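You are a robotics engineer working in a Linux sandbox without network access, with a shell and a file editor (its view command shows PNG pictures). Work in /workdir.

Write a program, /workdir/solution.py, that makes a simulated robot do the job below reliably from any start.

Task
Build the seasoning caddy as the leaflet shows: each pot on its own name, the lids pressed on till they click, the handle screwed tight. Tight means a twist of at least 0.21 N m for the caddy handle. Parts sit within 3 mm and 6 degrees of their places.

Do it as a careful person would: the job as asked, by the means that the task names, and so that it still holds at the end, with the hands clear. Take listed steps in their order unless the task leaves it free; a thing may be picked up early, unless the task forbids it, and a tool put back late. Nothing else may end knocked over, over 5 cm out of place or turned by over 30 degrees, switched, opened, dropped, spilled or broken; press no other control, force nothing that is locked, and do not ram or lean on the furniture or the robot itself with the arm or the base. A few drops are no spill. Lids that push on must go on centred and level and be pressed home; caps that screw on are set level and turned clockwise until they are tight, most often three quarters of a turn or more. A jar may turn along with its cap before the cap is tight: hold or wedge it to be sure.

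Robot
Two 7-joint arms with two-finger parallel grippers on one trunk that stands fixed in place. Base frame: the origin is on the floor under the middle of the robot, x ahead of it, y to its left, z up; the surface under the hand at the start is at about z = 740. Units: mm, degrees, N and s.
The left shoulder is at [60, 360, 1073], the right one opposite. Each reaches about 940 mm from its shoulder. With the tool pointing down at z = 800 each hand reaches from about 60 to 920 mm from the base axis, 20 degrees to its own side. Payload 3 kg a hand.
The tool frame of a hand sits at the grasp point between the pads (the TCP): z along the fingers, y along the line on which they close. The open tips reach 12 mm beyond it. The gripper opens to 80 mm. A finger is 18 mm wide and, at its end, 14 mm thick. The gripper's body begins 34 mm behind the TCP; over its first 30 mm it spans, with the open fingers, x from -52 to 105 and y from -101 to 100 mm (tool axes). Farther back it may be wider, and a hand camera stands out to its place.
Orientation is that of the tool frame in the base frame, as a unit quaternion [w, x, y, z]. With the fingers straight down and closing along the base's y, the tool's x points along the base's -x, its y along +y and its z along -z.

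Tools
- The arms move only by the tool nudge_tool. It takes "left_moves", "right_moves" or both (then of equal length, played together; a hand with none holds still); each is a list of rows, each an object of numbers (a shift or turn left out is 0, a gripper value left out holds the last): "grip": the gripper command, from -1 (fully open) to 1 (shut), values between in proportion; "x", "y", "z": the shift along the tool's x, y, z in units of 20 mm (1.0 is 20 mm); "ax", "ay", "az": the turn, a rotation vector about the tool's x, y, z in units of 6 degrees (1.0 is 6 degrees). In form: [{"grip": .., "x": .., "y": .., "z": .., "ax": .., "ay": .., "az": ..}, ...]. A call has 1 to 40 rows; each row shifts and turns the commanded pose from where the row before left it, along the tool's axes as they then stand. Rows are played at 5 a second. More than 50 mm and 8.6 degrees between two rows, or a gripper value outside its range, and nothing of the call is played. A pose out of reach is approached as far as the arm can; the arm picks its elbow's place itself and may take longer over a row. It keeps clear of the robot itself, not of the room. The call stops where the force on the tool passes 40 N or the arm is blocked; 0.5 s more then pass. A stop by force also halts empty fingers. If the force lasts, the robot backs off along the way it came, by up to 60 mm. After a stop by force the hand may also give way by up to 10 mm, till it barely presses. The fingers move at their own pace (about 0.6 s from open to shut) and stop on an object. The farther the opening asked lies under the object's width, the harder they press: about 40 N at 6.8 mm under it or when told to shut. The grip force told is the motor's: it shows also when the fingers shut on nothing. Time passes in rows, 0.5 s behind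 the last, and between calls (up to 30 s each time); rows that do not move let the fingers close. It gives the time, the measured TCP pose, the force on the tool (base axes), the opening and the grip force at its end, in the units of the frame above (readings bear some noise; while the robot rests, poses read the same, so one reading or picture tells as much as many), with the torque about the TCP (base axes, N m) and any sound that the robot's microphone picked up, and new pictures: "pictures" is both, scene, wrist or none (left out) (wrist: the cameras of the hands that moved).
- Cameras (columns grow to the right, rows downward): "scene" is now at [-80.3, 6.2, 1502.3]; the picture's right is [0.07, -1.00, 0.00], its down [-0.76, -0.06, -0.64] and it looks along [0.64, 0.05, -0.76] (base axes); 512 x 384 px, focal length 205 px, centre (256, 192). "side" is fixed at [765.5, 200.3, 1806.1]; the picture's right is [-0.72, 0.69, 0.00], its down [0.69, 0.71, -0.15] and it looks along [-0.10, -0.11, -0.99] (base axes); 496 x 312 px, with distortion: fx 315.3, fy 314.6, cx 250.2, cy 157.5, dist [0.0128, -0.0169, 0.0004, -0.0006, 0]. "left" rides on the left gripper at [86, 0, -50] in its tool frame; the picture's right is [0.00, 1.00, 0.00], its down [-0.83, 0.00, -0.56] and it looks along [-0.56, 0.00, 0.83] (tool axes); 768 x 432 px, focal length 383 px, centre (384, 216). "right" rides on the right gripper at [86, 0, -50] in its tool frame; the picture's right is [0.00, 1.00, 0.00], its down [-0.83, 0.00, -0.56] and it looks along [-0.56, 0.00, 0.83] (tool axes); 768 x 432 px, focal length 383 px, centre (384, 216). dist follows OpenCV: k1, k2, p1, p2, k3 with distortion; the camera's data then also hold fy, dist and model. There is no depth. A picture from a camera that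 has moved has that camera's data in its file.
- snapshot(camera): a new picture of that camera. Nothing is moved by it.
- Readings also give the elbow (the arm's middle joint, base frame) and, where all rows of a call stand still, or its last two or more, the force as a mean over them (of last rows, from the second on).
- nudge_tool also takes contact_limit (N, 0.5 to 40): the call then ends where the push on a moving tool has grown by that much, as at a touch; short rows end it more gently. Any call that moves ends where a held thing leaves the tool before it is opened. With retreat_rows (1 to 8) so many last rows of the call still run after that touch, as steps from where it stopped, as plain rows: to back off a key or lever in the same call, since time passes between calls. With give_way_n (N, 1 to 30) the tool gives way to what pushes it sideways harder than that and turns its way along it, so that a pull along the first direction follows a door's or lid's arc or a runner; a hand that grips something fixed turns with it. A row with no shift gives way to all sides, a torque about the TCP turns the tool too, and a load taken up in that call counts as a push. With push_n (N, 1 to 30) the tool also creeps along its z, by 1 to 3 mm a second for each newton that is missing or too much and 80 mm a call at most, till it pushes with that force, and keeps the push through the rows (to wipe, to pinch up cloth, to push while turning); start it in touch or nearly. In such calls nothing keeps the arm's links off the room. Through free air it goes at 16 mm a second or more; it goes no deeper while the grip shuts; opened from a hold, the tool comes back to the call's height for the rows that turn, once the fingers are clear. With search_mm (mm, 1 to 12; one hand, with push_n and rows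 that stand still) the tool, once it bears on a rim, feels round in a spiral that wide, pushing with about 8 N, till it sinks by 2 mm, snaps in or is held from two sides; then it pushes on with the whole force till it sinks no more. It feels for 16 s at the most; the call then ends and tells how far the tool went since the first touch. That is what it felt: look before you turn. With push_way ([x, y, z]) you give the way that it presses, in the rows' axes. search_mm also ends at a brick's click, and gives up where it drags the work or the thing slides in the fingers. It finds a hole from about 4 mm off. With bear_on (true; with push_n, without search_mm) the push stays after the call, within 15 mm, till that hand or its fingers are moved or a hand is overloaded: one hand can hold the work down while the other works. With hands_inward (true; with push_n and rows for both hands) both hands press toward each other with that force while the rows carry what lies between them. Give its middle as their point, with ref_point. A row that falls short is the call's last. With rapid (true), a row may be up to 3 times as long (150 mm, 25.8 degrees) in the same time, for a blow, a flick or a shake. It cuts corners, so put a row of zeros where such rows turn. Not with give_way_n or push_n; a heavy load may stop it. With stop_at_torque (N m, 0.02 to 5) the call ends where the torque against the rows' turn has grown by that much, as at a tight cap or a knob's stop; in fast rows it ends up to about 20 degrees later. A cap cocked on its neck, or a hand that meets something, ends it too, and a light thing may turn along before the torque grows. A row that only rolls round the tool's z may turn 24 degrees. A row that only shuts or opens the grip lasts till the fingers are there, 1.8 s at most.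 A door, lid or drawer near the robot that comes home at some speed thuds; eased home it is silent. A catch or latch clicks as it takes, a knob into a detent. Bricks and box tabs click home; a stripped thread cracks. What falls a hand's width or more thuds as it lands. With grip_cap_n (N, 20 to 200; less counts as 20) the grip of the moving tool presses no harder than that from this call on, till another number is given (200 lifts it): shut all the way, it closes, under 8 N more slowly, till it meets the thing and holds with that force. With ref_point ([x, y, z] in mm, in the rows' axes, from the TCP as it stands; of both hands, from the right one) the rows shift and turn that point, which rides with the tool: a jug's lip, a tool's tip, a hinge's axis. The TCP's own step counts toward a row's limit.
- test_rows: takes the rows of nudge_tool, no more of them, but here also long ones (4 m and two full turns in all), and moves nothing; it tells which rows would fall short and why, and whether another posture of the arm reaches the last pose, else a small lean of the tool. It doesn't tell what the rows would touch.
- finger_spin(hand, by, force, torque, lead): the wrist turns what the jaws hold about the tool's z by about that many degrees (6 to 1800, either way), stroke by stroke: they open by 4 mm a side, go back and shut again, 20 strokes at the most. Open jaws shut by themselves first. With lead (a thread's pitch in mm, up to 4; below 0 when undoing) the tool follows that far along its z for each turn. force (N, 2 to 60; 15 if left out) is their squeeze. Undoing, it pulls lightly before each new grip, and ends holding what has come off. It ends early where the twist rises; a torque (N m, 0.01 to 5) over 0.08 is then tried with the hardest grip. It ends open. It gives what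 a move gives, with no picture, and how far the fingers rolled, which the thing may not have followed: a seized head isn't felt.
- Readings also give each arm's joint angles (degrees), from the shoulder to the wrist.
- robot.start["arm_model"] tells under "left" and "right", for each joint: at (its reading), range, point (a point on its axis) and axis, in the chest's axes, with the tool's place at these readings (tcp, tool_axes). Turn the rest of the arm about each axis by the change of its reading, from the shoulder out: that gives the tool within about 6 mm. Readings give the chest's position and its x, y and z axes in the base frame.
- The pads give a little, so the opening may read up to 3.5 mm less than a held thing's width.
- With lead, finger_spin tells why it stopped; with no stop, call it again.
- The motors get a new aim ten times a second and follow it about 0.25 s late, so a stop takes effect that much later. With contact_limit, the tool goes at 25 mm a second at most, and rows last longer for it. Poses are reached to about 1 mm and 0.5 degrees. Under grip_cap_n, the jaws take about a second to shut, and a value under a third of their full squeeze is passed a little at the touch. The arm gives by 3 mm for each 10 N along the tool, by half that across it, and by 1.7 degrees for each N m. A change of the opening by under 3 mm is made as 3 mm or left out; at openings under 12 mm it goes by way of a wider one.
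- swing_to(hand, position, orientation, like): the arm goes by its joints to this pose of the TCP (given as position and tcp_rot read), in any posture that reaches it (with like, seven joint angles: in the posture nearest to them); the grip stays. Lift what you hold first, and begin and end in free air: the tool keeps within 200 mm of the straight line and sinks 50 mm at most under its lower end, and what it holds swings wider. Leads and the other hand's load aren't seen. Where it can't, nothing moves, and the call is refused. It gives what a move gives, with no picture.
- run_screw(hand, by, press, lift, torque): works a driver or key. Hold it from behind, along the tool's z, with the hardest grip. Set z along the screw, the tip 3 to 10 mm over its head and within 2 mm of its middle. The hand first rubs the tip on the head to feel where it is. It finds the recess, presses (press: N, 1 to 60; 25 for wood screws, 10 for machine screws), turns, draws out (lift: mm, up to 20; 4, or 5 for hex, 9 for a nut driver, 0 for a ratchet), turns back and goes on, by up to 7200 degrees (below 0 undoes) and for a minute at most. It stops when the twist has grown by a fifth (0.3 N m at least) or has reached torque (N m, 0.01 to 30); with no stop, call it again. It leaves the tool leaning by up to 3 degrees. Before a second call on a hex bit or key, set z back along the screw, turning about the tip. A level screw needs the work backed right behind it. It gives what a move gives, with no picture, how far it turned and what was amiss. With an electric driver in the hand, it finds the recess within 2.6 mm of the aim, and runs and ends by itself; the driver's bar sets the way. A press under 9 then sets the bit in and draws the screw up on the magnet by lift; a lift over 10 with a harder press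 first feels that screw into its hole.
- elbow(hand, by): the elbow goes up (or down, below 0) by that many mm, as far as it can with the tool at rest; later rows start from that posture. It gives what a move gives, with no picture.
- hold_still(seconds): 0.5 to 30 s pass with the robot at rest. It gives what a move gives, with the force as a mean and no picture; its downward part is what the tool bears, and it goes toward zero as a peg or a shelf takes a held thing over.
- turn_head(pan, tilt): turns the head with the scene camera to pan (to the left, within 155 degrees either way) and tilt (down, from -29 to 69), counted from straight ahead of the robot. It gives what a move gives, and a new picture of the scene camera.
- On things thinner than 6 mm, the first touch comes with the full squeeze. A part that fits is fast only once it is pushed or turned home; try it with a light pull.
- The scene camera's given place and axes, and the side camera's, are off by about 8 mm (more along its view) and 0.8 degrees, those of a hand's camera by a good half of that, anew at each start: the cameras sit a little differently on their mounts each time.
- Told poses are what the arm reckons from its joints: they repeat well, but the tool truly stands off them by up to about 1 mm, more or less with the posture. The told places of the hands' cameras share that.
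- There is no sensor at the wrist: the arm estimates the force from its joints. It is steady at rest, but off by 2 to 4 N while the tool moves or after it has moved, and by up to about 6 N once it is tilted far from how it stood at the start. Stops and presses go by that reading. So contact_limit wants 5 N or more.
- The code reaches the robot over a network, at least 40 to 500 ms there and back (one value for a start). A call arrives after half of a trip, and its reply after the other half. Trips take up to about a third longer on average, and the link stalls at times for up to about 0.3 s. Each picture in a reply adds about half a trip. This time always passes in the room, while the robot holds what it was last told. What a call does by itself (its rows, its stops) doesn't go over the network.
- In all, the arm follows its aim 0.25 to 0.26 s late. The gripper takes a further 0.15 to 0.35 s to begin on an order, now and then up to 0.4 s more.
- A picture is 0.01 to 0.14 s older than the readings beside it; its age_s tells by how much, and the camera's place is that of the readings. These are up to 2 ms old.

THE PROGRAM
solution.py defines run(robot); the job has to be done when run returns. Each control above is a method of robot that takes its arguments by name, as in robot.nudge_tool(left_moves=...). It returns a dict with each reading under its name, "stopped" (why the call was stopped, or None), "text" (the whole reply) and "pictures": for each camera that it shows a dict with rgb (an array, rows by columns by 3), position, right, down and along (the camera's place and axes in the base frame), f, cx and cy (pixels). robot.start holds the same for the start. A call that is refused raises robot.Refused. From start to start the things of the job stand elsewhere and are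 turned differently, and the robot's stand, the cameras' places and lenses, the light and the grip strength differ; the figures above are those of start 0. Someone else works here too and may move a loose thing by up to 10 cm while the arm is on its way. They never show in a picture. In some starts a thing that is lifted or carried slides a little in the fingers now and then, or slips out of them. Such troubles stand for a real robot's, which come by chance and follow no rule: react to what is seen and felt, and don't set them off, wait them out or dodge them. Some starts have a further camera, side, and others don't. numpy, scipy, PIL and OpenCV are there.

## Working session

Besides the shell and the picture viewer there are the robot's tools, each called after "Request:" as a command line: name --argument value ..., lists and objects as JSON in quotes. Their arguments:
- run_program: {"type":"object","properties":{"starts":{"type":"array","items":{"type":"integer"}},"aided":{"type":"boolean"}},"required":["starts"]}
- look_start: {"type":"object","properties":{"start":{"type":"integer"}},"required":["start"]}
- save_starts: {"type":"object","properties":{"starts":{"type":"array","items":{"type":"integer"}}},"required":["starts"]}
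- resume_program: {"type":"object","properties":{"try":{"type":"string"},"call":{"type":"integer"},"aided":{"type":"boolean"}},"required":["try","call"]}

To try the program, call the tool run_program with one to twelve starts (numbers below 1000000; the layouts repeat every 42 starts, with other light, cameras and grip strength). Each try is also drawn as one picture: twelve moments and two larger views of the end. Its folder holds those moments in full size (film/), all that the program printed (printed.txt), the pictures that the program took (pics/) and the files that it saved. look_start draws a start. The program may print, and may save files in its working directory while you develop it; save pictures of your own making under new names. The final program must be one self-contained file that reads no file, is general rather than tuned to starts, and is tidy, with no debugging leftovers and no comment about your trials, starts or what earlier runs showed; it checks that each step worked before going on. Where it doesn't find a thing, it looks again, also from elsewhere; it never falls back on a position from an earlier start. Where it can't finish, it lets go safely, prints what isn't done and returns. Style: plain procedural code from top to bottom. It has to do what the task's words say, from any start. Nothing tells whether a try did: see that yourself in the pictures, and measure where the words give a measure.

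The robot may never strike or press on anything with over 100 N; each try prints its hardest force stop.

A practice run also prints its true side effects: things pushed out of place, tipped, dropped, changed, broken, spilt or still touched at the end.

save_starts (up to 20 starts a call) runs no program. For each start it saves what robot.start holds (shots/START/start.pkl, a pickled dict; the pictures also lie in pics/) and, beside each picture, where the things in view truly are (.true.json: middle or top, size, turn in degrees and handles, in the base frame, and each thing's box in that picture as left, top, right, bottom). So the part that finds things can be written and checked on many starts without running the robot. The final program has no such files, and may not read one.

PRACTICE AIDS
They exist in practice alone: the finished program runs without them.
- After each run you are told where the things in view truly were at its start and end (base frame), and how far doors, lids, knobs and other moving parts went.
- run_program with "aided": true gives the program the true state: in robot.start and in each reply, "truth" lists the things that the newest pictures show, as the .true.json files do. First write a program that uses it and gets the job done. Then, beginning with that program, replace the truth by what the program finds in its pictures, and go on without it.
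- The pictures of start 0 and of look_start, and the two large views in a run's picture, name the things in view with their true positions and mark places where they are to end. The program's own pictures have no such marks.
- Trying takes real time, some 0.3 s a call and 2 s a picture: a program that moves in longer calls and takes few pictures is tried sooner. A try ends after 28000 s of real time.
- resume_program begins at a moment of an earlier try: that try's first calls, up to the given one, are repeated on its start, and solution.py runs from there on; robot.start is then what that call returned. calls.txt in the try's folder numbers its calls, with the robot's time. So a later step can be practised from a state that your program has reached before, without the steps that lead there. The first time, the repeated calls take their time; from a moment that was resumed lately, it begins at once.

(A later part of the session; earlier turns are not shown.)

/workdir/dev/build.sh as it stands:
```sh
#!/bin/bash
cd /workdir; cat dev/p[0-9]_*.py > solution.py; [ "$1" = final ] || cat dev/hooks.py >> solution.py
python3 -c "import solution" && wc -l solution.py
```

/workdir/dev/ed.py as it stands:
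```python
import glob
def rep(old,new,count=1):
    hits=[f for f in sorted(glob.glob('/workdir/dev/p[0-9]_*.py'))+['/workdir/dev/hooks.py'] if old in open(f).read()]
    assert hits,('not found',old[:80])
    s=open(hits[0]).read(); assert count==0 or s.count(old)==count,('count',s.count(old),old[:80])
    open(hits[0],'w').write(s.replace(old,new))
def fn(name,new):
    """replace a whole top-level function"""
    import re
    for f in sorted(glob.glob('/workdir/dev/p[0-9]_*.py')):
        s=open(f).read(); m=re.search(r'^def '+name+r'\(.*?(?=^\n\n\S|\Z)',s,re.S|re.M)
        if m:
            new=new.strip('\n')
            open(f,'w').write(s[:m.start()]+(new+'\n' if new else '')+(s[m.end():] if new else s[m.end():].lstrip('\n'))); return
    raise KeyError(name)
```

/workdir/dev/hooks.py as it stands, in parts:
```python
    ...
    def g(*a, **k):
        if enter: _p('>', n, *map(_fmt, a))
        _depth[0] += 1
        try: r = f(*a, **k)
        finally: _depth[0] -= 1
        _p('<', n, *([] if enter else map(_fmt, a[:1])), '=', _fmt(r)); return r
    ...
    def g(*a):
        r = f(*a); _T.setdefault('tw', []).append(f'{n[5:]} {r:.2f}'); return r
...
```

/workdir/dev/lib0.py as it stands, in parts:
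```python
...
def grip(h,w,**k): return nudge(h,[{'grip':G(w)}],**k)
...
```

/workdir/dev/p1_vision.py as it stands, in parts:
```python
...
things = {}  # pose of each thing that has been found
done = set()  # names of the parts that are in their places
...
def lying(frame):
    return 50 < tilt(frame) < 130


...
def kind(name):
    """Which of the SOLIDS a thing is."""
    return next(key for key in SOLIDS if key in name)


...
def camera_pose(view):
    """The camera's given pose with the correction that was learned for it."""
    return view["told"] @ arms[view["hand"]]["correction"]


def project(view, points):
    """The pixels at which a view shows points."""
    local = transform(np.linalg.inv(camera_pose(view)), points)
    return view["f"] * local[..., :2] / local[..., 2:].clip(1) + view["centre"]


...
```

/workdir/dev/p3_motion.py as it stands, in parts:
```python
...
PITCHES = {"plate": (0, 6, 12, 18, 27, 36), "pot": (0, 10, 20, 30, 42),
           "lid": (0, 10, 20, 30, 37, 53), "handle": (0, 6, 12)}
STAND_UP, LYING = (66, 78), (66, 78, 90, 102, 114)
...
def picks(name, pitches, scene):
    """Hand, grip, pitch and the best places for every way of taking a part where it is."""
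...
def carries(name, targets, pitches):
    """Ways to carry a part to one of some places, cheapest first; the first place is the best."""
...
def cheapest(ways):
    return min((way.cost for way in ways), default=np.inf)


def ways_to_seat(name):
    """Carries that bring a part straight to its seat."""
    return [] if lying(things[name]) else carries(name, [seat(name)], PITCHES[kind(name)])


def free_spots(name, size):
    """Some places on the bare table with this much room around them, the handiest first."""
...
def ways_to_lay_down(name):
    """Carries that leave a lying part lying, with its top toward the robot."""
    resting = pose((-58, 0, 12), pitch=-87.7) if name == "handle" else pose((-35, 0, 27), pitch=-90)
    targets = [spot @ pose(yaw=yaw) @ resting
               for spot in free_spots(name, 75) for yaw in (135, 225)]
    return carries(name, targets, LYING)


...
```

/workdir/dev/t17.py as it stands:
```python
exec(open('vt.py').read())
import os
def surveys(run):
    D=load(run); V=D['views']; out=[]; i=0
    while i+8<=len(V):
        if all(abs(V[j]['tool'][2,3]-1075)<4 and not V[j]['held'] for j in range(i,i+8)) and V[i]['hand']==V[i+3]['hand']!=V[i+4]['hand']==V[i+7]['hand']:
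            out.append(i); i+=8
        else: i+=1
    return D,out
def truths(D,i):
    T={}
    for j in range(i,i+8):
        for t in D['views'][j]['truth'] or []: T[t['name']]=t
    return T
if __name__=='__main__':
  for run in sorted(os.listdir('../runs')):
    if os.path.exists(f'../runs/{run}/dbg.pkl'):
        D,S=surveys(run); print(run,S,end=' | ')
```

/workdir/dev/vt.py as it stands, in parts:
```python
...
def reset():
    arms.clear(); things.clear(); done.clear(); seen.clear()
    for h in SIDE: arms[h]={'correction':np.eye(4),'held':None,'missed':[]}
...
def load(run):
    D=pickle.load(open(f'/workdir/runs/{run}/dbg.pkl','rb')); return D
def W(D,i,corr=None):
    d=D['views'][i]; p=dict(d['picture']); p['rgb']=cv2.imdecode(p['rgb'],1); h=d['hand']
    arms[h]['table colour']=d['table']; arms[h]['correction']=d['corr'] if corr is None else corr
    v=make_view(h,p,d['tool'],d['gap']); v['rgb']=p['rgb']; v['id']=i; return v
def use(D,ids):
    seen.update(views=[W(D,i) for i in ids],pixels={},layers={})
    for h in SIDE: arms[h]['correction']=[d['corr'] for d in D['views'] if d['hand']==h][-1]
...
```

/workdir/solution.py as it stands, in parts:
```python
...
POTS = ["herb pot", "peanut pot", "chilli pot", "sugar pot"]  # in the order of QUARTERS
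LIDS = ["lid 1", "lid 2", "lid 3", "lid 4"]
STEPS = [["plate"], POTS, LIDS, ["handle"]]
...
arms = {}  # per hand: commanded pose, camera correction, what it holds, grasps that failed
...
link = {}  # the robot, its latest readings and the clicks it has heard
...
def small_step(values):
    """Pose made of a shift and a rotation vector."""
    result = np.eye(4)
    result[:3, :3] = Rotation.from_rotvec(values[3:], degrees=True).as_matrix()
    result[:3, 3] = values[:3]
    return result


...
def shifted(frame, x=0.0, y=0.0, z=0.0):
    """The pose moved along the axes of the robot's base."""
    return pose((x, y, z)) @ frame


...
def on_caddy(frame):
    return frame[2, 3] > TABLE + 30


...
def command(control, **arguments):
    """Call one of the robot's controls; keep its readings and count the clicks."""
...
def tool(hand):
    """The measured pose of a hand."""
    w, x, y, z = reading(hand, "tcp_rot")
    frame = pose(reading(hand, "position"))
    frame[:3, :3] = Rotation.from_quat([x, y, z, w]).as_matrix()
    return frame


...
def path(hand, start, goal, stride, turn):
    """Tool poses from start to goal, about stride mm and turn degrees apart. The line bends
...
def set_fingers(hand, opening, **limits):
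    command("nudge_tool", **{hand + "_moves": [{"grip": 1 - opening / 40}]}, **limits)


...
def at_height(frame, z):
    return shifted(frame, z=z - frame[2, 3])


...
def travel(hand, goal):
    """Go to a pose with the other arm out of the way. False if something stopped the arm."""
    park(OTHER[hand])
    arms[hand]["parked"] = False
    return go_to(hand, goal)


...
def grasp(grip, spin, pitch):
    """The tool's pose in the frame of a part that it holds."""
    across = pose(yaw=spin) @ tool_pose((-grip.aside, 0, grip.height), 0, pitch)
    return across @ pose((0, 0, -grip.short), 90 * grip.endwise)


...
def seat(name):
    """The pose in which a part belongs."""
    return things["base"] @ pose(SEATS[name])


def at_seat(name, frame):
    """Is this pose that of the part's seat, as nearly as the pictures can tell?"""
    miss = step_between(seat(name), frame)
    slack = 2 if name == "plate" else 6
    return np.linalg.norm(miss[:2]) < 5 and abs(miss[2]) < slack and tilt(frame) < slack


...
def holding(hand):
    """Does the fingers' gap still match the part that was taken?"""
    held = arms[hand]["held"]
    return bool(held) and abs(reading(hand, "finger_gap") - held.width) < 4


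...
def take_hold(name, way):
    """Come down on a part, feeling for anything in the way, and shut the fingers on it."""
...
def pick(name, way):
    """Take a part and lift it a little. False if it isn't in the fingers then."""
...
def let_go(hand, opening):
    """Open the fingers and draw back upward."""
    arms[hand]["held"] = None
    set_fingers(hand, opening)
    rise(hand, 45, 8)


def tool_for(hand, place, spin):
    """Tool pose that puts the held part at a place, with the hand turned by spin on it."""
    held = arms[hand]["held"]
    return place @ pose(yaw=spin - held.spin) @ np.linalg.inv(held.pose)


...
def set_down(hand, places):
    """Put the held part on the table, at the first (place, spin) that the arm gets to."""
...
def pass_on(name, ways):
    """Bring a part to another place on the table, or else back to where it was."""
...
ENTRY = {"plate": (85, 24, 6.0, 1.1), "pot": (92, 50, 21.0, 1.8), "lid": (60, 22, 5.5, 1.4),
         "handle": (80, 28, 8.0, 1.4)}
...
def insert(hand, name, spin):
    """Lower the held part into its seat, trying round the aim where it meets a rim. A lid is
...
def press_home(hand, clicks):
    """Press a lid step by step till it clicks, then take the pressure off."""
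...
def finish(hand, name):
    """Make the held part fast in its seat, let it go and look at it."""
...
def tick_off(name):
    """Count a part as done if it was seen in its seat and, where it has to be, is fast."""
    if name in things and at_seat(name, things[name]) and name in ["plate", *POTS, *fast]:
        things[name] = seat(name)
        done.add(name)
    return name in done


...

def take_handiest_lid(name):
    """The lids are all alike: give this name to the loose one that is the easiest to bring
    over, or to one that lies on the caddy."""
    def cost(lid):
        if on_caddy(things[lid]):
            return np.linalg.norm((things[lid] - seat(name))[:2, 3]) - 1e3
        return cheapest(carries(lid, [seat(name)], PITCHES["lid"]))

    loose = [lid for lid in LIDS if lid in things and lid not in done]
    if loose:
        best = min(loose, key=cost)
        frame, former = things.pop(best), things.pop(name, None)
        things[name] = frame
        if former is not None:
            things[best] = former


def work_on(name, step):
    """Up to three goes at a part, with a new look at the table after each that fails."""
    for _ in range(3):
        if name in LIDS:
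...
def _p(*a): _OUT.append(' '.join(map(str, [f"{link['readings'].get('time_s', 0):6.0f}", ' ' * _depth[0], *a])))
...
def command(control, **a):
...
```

```bash
cd /workdir; for r in 2030 2026; do grep "> pass_on\|left the tool\|> survey\|tick_off.*True" runs/046_start$r/trace.txt | cut -c1-130; echo; done; cd dev; cat > t29.py <<'EOF'
exec(open('t17.py').read().split("if __name__")[0])
for run,i,js in (('046_start2030',33,(41,43,49)),):
  for j in js:
    reset(); D=load(run); use(D,range(i,i+8)); d=D['views'][j]; things.update(d['things']); done.update(d['done'])
    name='herb pot'; print(j,things[name][:3,3],things[name][:3,2])
    source,targets=things[name],[]
    for spot in free_spots(name,45):
        things[name]=spot
        if cheapest(ways_to_seat(name))<np.inf: targets.append(spot)
    things[name]=source
    print([tuple(t[:2,3].round().astype(int).tolist()) for t in targets])
    print(*[(h[0],g.height,p,[round(x.cost) for x in pl]) for h,g,p,pl in picks(name,STAND_UP,things)])
    print([(round(w.cost),w.hand,w.grip.height,w.pitch,w.target[:2,3]) for w in carries(name,targets,STAND_UP)[:4]])
EOF
python3 t29.py
```

```text
   123       . r 4   [673.6  23.1 814. ] F [-2.2, 1.3, -0.2] M -0.02 gap 54.3 0.0 stopped in row 4 (right hand): the held thing le
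   123       . r 1   [673.4  23.  814. ] F [-0.8, 1.0, -0.5] M -0.09 gap 0.0 25.5 stopped in row 1 (right hand): the held thing le
   130  > survey
   156   < tick_off plate = True
   215   < tick_off peanut pot = True
   239      . l 3   [599.  391.2 897.6] F [3.8, 0.3, -0.5] M 0.04 gap 42.9 0.2 stopped in row 3 (left hand): the held thing left t
   242  > survey
   271   > pass_on herb pot ((24.38 left (58 54 78 0 0 False) -90 180.00 <[484.7 135.3 767. ] y135.0 t90.0> 180.00) (26.66 left (5
   332   > pass_on herb pot ((22.48 left (58 54 78 0 0 False) -90 180.00 <[ 464.7 -184.7  767. ] y135.0 t90.0> 180.00) (23.79 left
   425   < tick_off chilli pot = True
   467   < tick_off sugar pot = True
   467   > pass_on herb pot ((9.16 left (58 54 78 0 0 False) -90 180.00 <[ 464.7 -184.7  767. ] y135.0 t90.0> 180.00) (20.03 left 
   517   > pass_on herb pot ((9.16 left (58 54 78 0 0 False) -90 180.00 <[ 464.7 -184.7  767. ] y135.0 t90.0> 180.00) (20.03 left 
   560   > pass_on herb pot ((9.16 left (58 54 78 0 0 False) -90 180.00 <[ 464.7 -184.7  767. ] y135.0 t90.0> 180.00) (20.03 left 
   604   > pass_on herb pot ((9.16 left (58 54 78 0 0 False) -90 180.00 <[ 464.7 -184.7  767. ] y135.0 t90.0> 180.00) (20.03 left 
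   648   > pass_on herb pot ((9.16 left (58 54 78 0 0 False) -90 180.00 <[ 464.7 -184.7  767. ] y135.0 t90.0> 180.00) (20.03 left 
   691   > pass_on herb pot ((9.16 left (58 54 78 0 0 False) -90 180.00 <[ 464.7 -184.7  767. ] y135.0 t90.0> 180.00) (20.03 left 

   123   < tick_off plate = True
   148      . l 3   [572.8 363.3 896.9] F [-0.2, 0.9, -0.5] M 0.05 gap 0.0 6.2 stopped in row 3 (left hand): the held thing left t
   152  > survey
   227   < tick_off peanut pot = True
   250      . l 3   [569.8 451.1 896.2] F [-1.8, 1.0, -0.9] M -0.04 gap 31.9 0.1 stopped in row 3 (left hand): the held thing left
   253  > survey
   281   > pass_on herb pot ((57.67 left (35 70 80 18 0 True) -90 180.00 <[464.7  24.7 767. ] y-135.0 t90.0> 168.00) (57.67 left (
   342   > pass_on herb pot ((19.81 right (58 54 78 0 0 False) -102 180.00 <[464.7  24.7 767. ] y-135.0 t90.0> 180.00) (23.01 righ
   438   < tick_off chilli pot = True
   480   < tick_off sugar pot = True
   480   > pass_on herb pot ((19.81 right (58 54 78 0 0 False) -102 180.00 <[464.7  24.7 767. ] y-135.0 t90.0> 180.00) (23.01 righ
   532   > pass_on herb pot ((19.81 right (58 54 78 0 0 False) -102 180.00 <[464.7  24.7 767. ] y-135.0 t90.0> 180.00) (23.01 righ
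   576   > pass_on herb pot ((19.81 right (58 54 78 0 0 False) -102 180.00 <[464.7  24.7 767. ] y-135.0 t90.0> 180.00) (23.01 righ
   619   > pass_on herb pot ((19.81 right (58 54 78 0 0 False) -102 180.00 <[464.7  24.7 767. ] y-135.0 t90.0> 180.00) (23.01 righ
   652       . r 3   [424.1 -17.3 856.1] F [-0.8, -0.7, 0.5] M -0.05 gap 0.0 3.5 stopped in row 3 (right hand): the held thing lef
   655  > survey
   682   > pass_on herb pot ((18.60 right (58 54 78 0 0 False) 90 0.00 <[ 484.7 -124.7  767. ] y135.0 t90.0> 360.00) (26.63 left (
   712  > survey
   736   > pass_on herb pot ((28.22 left (58 54 78 0 0 False) 90 0.00 <[444.7 -75.3 767. ] y-135.0 t90.0> 360.00) (32.87 left (58 
   780  > survey

41 [533.58 419.31 766.99] [-0.9   0.43  0.  ]
[(480, 160), (440, 60), (460, 240), (480, 320), (400, 0), (560, 340), (640, 360), (460, -140), (700, 280), (400, 120)]
('l', 58, -78, [84]) ('l', 58, 78, [166]) ('l', 58, 66, [78])
[(167, 'left', 58, -78, array([460., 240.])), (168, 'left', 58, -78, array([480., 320.])), (169, 'left', 58, -78, array([480., 160.])), (171, 'left', 58, -78, array([560., 340.]))]
43 [484.75 135.25 767.  ] [-0.71  0.71  0.  ]
[(460, 120), (420, 40), (500, 180), (420, 180), (400, -40), (460, 240), (460, -140), (500, 60), (480, -220), (480, 320)]
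('l', 58, -78, [72]) ('l', 58, 78, [168])
[(153, 'left', 58, -78, array([420., 180.])), (157, 'left', 58, -78, array([460., 240.])), (160, 'left', 58, -78, array([420., 180.])), (161, 'left', 58, -78, array([500., 180.]))]
49 [ 464.75 -184.75  767.  ] [-0.71  0.71  0.  ]
[(460, -140), (440, 60), (480, -220), (420, -80), (400, 0), (460, 140), (560, -220), (400, -180), (440, -280), (480, -340)]
('l', 58, -78, [45]) ('l', 58, 78, [48]) ('r', 58, 78, [42]) ('r', 58, 66, [37, 48])
[(140, 'left', 58, -78, array([460., 140.])), (140, 'left', 58, -78, array([440.,  60.])), (141, 'left', 58, -78, array([400.,   0.])), (143, 'left', 58, -78, array([460., 140.]))]
```

```bash
cd /workdir/dev; cat > e53.py <<'EOF'
from ed import *
fn('ways_to_pass_on','''
def cost_from(place, name, ways):
    """What the cheapest of a part's ways would cost if the part were at another place."""
    source, things[name] = things[name], place
    cost = cheapest(ways(name))
    things[name] = source
    return cost


def ways_to_pass_on(name, limit):
    """Carries to a place on the table from where a part gets to its seat at less than some cost.
    A lying part is stood up there, unless that is much easier after laying it down elsewhere."""
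    def stand_up(part):
        return carries(part, targets, STAND_UP)

    size = {"plate": 120, "pot": 45, "lid": 35, "handle": 35}[kind(name)]
    targets = [spot for spot in free_spots(name, size)
               if cost_from(spot, name, ways_to_seat) < limit]
    if not lying(things[name]):
        return carries(name, targets, PITCHES[kind(name)])
    upright, flat = stand_up(name), ways_to_lay_down(name)
    if upright and flat:
        in_two = flat[0].cost + cost_from(flat[0].target, name, stand_up)
        return flat if in_two + 10 < upright[0].cost else upright
    return upright or flat
''')
EOF
python3 e53.py; cd ..; grep -v "swing\|'hand'" runs/046_start2022/trace.txt | grep "DROP\|SKEW\|> pass_on\|left the tool\|> survey\|tick_off.*True\|> pick\|< insert\|< press\|< lower\|measure  lid\|< pick\|set_down" | awk '$1>330 && $1<860' | grep -v "at \[ *[0-9.]* *[-0-9.]* *75[34].* q*tilt 0.0" | cut -c1-170
```

```text
   341   < pick = True
   358    < lower right = -0.60
   358   < insert = True
   364   < tick_off peanut pot = True
   364   > pick lid 4 (37.85 right (25 15 38 0 0 False) 10 47.51 <[788.7   1.5 810. ] y82.6 t0.0> -56.26)
   390   < pick = True
   396    SKEW lid 4
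   404    < lower right = 50.14
   415    < lower right = 8.32
   422    < lower right = 3.12
   442    < press_home = True
   442   < insert = True
   448   measure  lid 4 #40 q0.78 step [ 1.5 -1.  -1.   0.  -0.1  0. ] at [790.3   3.2 823. ] tilt 0.1 truth-est [-0.3 -0.2  1. ] tilt 0
   448   < tick_off lid 4 = True
   448   > pick lid 3 (17.51 right (25 15 38 0 0 False) 0 35.47 <[778.2 -81.4 810. ] y82.6 t0.0> -61.37)
   472   < pick = True
   478    DROP lid 3 132
   478   < insert = False
   485  > survey
   513   measure  lid 3 #44 q0.32 step [ 3.1 -7.1  1.3  7.7 -8.   0.2] at [741.6   2.5 825.1] tilt 11.1 truth-est [48.4  0.5 -1.1] tilt 0
   513   > pick lid 3 (22.34 right (25 15 38 0 0 False) 0 25.18 <[777.4 -81.5 810. ] y82.6 t0.0> -61.43)
   545   < pick = True
   560    < lower right = 1.10
   578    < press_home = True
   578   < insert = True
   583   measure  lid 3 #55 q0.78 step [ 1.  -0.7 -0.9 -0.2 -0.  -0. ] at [779.  -80.9 823.1] tilt 0.2 truth-est [-0.  -0.1  0.9] tilt 0
   583   < tick_off lid 3 = True
   583   > pass_on lid 1 ((193.43 right (25 15 38 0 0 False) -53 213.13 <[580. 140. 740.] y0.0 t0.0> 178.88) (193.60 right (22 15 38 8 0 False) -53 213.13 <[580. 140. 740
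   583    > pick lid 1 (193.43 right (25 15 38 0 0 False) -53 213.13 <[580. 140. 740.] y0.0 t0.0> 178.88)
   617    < pick = True
   617    > set_down right ((<[580. 140. 740.] y0.0 t0.0> 178.88) (<[520.   0. 740.] y0.0 t0.0> 98.05) (<[520.   0. 740.] y0.0 t0.0> 83.05) (<[440.   0. 740.] y0.0 t0.0> 
   646    < set_down = True
   646   > pick lid 1 (9.00 right (25 15 38 0 0 False) 0 43.88 <[705.7  12.2 810. ] y82.6 t0.0> -52.66)
   670   < pick = True
   677    DROP lid 1 0.0
   677   < insert = False
   685  > survey
   715   measure  lid 1 #61 q0.79 step [-0.  -0.9  0.5 -0.8 -0.4 -1.7] at [705.7  12.3 824.5] tilt 0.9 truth-est [ 0.3 -0.3  0.5] tilt 0
   715   measure  lid 2 #61 q0.79 step [-0.  -0.9  0.5 -0.8 -0.4 -1.7] at [705.7  12.3 824.5] tilt 0.9 truth-est [ 0.3 -0.3  0.5] tilt 0
   715   > pass_on lid 1 ((11.20 right (25 15 38 0 0 False) 0 -50.91 <[540.  80. 740.] y0.0 t0.0> 42.51) (11.57 right (25 15 38 0 0 False) 0 -50.91 <[580. 140. 740.] y0.0
   715    > pick lid 1 (11.20 right (25 15 38 0 0 False) 0 -50.91 <[540.  80. 740.] y0.0 t0.0> 42.51)
   744      measure  lid 1 #69 q0.82 step [ 1.1  0.3 -0.8  0.4  0.2  0. ] at [706.6  13.  823.8] tilt 0.8 truth-est [-0.6 -1.   1.2] tilt 0
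   758    < pick = True
   758    > set_down right ((<[540.  80. 740.] y0.0 t0.0> 42.51) (<[580. 140. 740.] y0.0 t0.0> 43.88) (<[540.  80. 740.] y0.0 t0.0> 387.51) (<[580. 140. 740.] y0.0 t0.0> 
   762       . r 8   [623.6  46.6 865.3] F [0.1, -0.1, 0.5] M -0.03 gap 0.0 25.4 stopped in row 5 (right hand): the held thing left the tool; the commanded pose is now th
   766    < set_down = False
   766  > survey
   796   measure  lid 1 #71 q0.30 step [ 3.7  5.6 12.5 11.2 -1.2  0.1] at [675.1  13.7 836.2] tilt 11.3 truth-est [-19.1  14.3 -18.2] tilt 68
   796   measure  lid 2 #71 q0.30 step [ 3.7  5.6 12.5 11.2 -1.2  0.1] at [675.1  13.7 836.2] tilt 11.3 truth-est [-19.1  14.3 -18.2] tilt 68
   796  > survey
   830   measure  lid 1 #79 q0.31 step [ 6.1  3.7 10.9  6.6 -7.1 -0.4] at [673.5  12.1 834.7] tilt 9.7 truth-est [-17.5  15.9 -16.7] tilt 68
   830   measure  lid 2 #79 q0.31 step [ 6.1  3.7 10.9  6.6 -7.1 -0.4] at [673.5  12.1 834.7] tilt 9.7 truth-est [-17.5  15.9 -16.7] tilt 68
   830  > survey
```

```bash
cd /workdir; awk '$1>=672 && $1<=686 || $1>=744 && $1<=766' runs/046_start2022/trace.txt | grep -v "measure HELD" | cut -c1-200; for r in 2024 2033; do grep -B3 -A1 "DROP" runs/046_start$r/trace.txt | grep "DROP\|heard" | cut -c1-200;  grep "SKEW" -A40 runs/046_start$r/trace.txt | grep "< lower\|< press\|< insert" | head -8 | tr -s ' ' | tr '\n' ';'; echo; done; for r in 2023 2027 2028; do grep "SKEW" -A70 runs/046_start$r/trace.txt | grep "< lower\|< press\|< insert" | head -8 | tr -s ' ' | tr '\n' ';'; echo; done
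```

```text
   677      . r 1 0.0  [705.   11.6 901.4] F [3.1, -0.7, 1.2] M -0.04 gap 40.5 0.0  
   677    inhand truth-model (tool axes) [-1.2 -0.1 64.4] tilt 0
   677    DROP lid 1 0.0
   677   < insert = False
   683     . r 1 0.050000000000000044  [705.   11.6 901.3] F [3.3, -0.8, 1.1] M -0.04 gap 37.4 0.0  
   685  < fit_part = False
   685  > survey
   744      measure  lid 1 #69 q0.82 step [ 1.1  0.3 -0.8  0.4  0.2  0. ] at [706.6  13.  823.8] tilt 0.8 truth-est [-0.6 -1.   1.2] tilt 0
   744     < locate right = True
   752       . r 14  {'contact_limit': 7} [706.1  13.1 844.9] F [-0.1, 0.2, 0.7] M 0.14 gap 38.3 0.1  
   754       . r 9  {'contact_limit': 5} [706.3  13.1 835.1] F [0.4, 0.9, 1.9] M 0.12 gap 38.3 0.1  
   756       . r 1 1.0  [706.7  13.3 836.3] F [1.9, -0.2, 4.1] M 0.07 gap 14.5 34.5  {'heard': 'snap'}
   758     inhand truth-model (tool axes) [ 0.2 -0.2 -0.1] tilt 0
   758    < pick = True
   758    > set_down right ((<[540.  80. 740.] y0.0 t0.0> 42.51) (<[580. 140. 740.] y0.0 t0.0> 43.88) (<[540.  80. 740.] y0.0 t0.0> 387.51) (<[580. 140. 740.] y0.0 t0.0> 388.88) (<[500. 140. 740.] y0.
   762       . r 8   [623.6  46.6 865.3] F [0.1, -0.1, 0.5] M -0.03 gap 0.0 25.4 stopped in row 5 (right hand): the held thing left the tool; the commanded pose is now the measured one 
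   763       . r 1 0.22499999999999998  [623.6  46.5 865.3] F [-0.1, 0.8, 0.8] M -0.03 gap 31.0 0.1  
   766    < set_down = False
   766   < pass_on = False
   766  < fit_part = False
   766  > survey
   402    DROP lid 4 48
   527    DROP lid 2 0
   688    DROP lid 1 48
 344 < lower left = 7.22; 355 < lower left = 0.41; 368 < press_home = True; 368 < insert = True;
   380    DROP lid 1 4.0
   542    DROP lid 3 40.0
   656    DROP lid 4 116
 328 < lower right = 8.10; 338 < lower right = 1.52; 350 < press_home = True; 350 < insert = True;

 363 < lower right = 13.09; 375 < lower right = 1.38; 391 < press_home = True; 391 < insert = True; 430 < insert = False;
 406 < lower right = 7.18; 413 < lower right = 1.42; 426 < press_home = True; 426 < insert = True; 456 < insert = False;
```

```bash
cd /workdir/dev; cat > t30.py <<'EOF'
exec(open('t17.py').read().split("if __name__")[0])
ims=[]
for run,c in (('046_start2023',(405,-228,755)),('046_start2027',(689,146,755)),('046_start2028',(729,441,755)),('046_start2028',(523,-68,766)),('046_start2024',(604,36,805))):
    reset(); D=load(run); V_=D['views']; n=len(V_); row=[]; c=np.array(c,float)
    for i in range(n-8,n):
        t=[t for t in V_[i]['truth'] if np.linalg.norm(np.array(t['centre'])-c)<4 and 'lid' in t['name']]
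        v=W(D,i); p=project(v,c); 
        if t and 40<p[0]<728 and 40<p[1]<330:
            tt=t[0]; d=np.linalg.norm(camera_pose(v)[:3,3]-c); s=d/383*200/100
            M=np.array([[-s,0,100+s*p[0]],[0,-s,100+s*p[1]]]); row.append(cv2.warpAffine(v['rgb'][:,:,::-1],M,(200,200),flags=cv2.INTER_CUBIC))
    print(tt)
    ims.append(np.hstack((row+[np.zeros((200,200,3),np.uint8)]*6)[:6]))
cv2.imwrite('m.png',np.vstack(ims))
EOF
python3 t30.py
```

```text
{'name': 'seasoning pot lid', 'centre': [405.0, -228.0, 755.0], 'size': [54.0, 54.0, 28.0], 'yaw': 105.0, 'tilt': 137, 'foot_top_z': [719.0, 791.0]}
{'name': 'seasoning pot lid', 'centre': [689.0, 146.0, 755.0], 'size': [54.0, 54.0, 28.0], 'yaw': 84.0, 'tilt': 137, 'foot_top_z': [719.0, 791.0]}
{'name': 'seasoning pot lid', 'centre': [729.0, 441.0, 755.0], 'size': [54.0, 54.0, 28.0], 'yaw': -107.0, 'tilt': 137, 'foot_top_z': [722.0, 788.0]}
{'name': 'seasoning pot lid', 'centre': [523.0, -68.0, 766.0], 'size': [54.0, 54.0, 28.0], 'yaw': 96.0, 'tilt': 46, 'foot_top_z': [736.0, 795.0]}
{'name': 'seasoning pot lid', 'centre': [604.0, 36.0, 805.0], 'size': [54.0, 54.0, 28.0], 'yaw': -141.0, 'tilt': 58, 'foot_top_z': [766.0, 845.0]}
```

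View /workdir/dev/m.png

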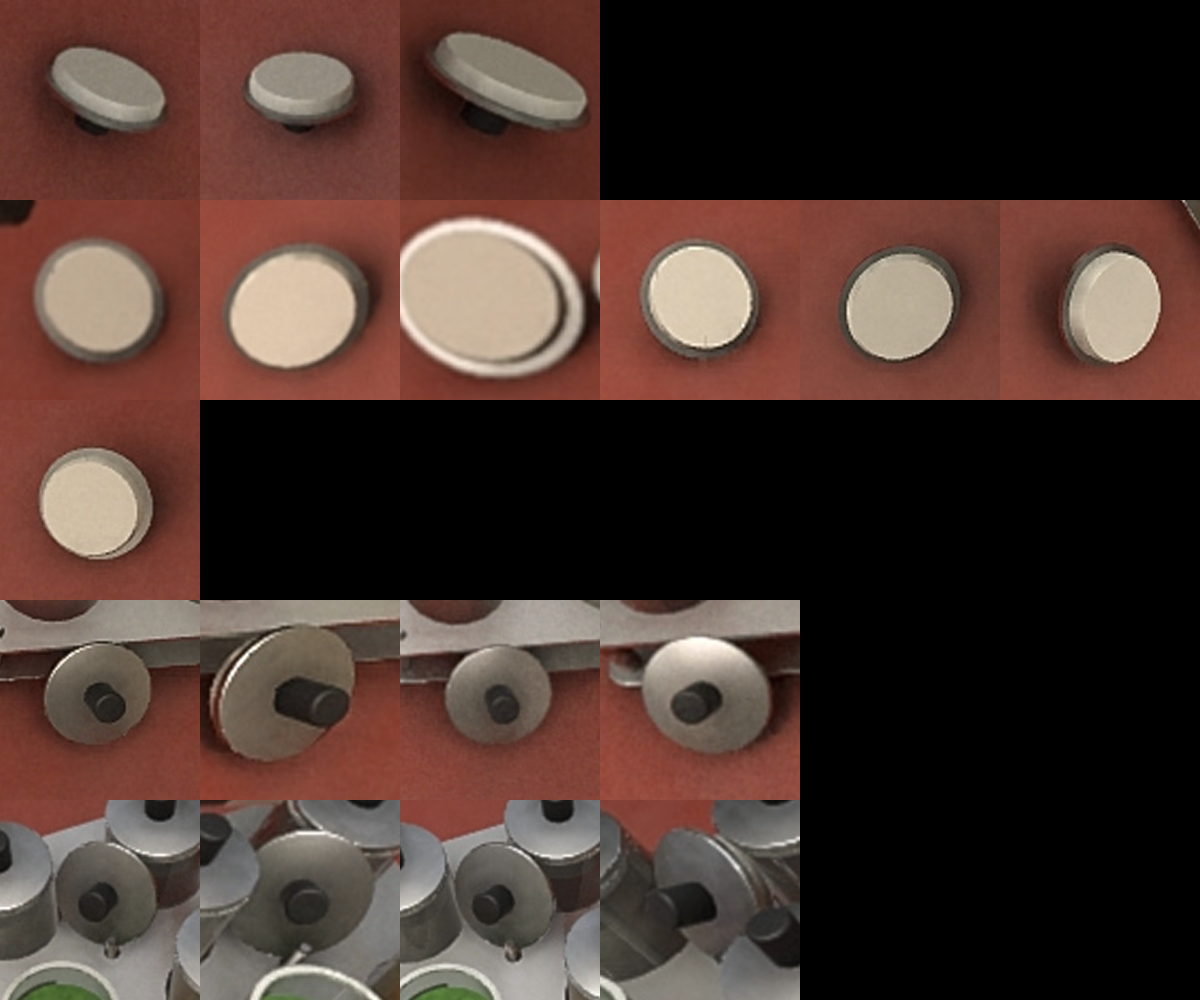

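```bash
cd /workdir/dev; cat > e54.py <<'EOF'
from ed import *
fn('fit_part','''
def press_again(hand, name, clicks):
    """Press a lid that was found on its pot. If it doesn't click, it has to be home already."""
    return press_home(hand, clicks) or (tool(hand) @ arms[hand]["held"].pose - seat(name))[2, 3] < 2.5


def fit_part(name):
    """One go at putting a part in its seat. False if the table has to be looked over again."""
    if name not in things or tick_off(name):
        return name in done
    seated = at_seat(name, things[name])  # but not yet fast: it is not lifted again
    aslant = name in LIDS and on_caddy(things[name]) and not seated  # the table will level it
    ways = [] if aslant else ways_to_seat(name)
    awkward = cheapest(ways) > 110 and not seated
    detours = ways_to_pass_on(name, cheapest(ways) - 70) if awkward else []
    if detours or not ways:
        return pass_on(name, detours)
    way, hand, clicks = ways[0], ways[0].hand, link["clicks"]
    if not (take_hold(name, way) if seated else pick(name, way)):
        return False
    source, spin = things[name], arms[hand]["held"].spin
    ready = seated and (name == "handle" or press_again(hand, name, clicks))
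    if ready or insert(hand, name, way.drop_spin):
        return finish(hand, name)
    if holding(hand):
        arms[hand]["missed"].append(source @ grasp(way.grip, spin, way.pitch))
        set_down(hand, [(source, spin)])
    else:
        let_go(hand, way.grip.opening)
    return False
''')
rep('''    return press_home(hand, clicks) or (tool(hand) @ arms[hand]["held"].pose - seat(name))[2, 3] < 2.5
''','''    clicked = press_home(hand, clicks)
    return clicked or (tool(hand) @ arms[hand]["held"].pose)[2, 3] < seat(name)[2, 3] + 2.5
''')
fn('take_handiest_lid','''
def take_handiest_lid(name):
    """The lids are all alike. Give this name to the one that sits on its pot, else to one that
    has fallen on the caddy, else to the one that is the easiest to bring over."""
    def rank(lid):
        seats = [other for other in LIDS if at_seat(other, things[lid])]
        if seats:
            return (0 if name in seats else 3), 0
        if on_caddy(things[lid]):
            return 1, 0
        return 2, cheapest(carries(lid, [seat(name)], PITCHES["lid"]))

    loose = [lid for lid in LIDS if lid in things and lid not in done]
    if loose:
        best = min(loose, key=rank)
        frame, former = things.pop(best), things.pop(name, None)
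        things[name] = frame
        if former is not None:
            things[best] = former
''')
EOF
python3 e54.py; cat > x10.py <<'EOF'

# ---- practice only: deliberate drops anywhere on the way
_rng = np.random.default_rng()
_DROP = set(_rng.permutation(POTS)[:3].tolist())
_take_aim = take_aim
def take_aim(hand, name, spin):
    if name in _DROP:
        _DROP.discard(name)
        over = shifted(tool_for(hand, seat(name), spin), z=ENTRY[kind(name)][0])
        start = at_height(arms[hand]['aim'], over[2, 3] + 3); P = path(hand, start, over, 8, 3)
        k = 0 if _rng.random() < 0.35 else _rng.integers(len(P))
        g = P[k] @ small_step([0, 0, 0, *_rng.normal(0, 4, 2), 0])
        travel(hand, g); set_fingers(hand, min(80, arms[hand]['held'].width + 25))
        command('hold_still', seconds=2)
        _T.setdefault('tw', []).append(f"DROP {name[:3]} {np.linalg.norm((g - things['base'])[:2, 3]):.0f}"); _p('DROP', name, g[:3, 3])
        return None
    return _take_aim(hand, name, spin)
del STEPS[2:]
EOF
cd ..; dev/build.sh; cat dev/x10.py >> solution.py; python3 -c "import solution"
```

```text
1674 solution.py
```

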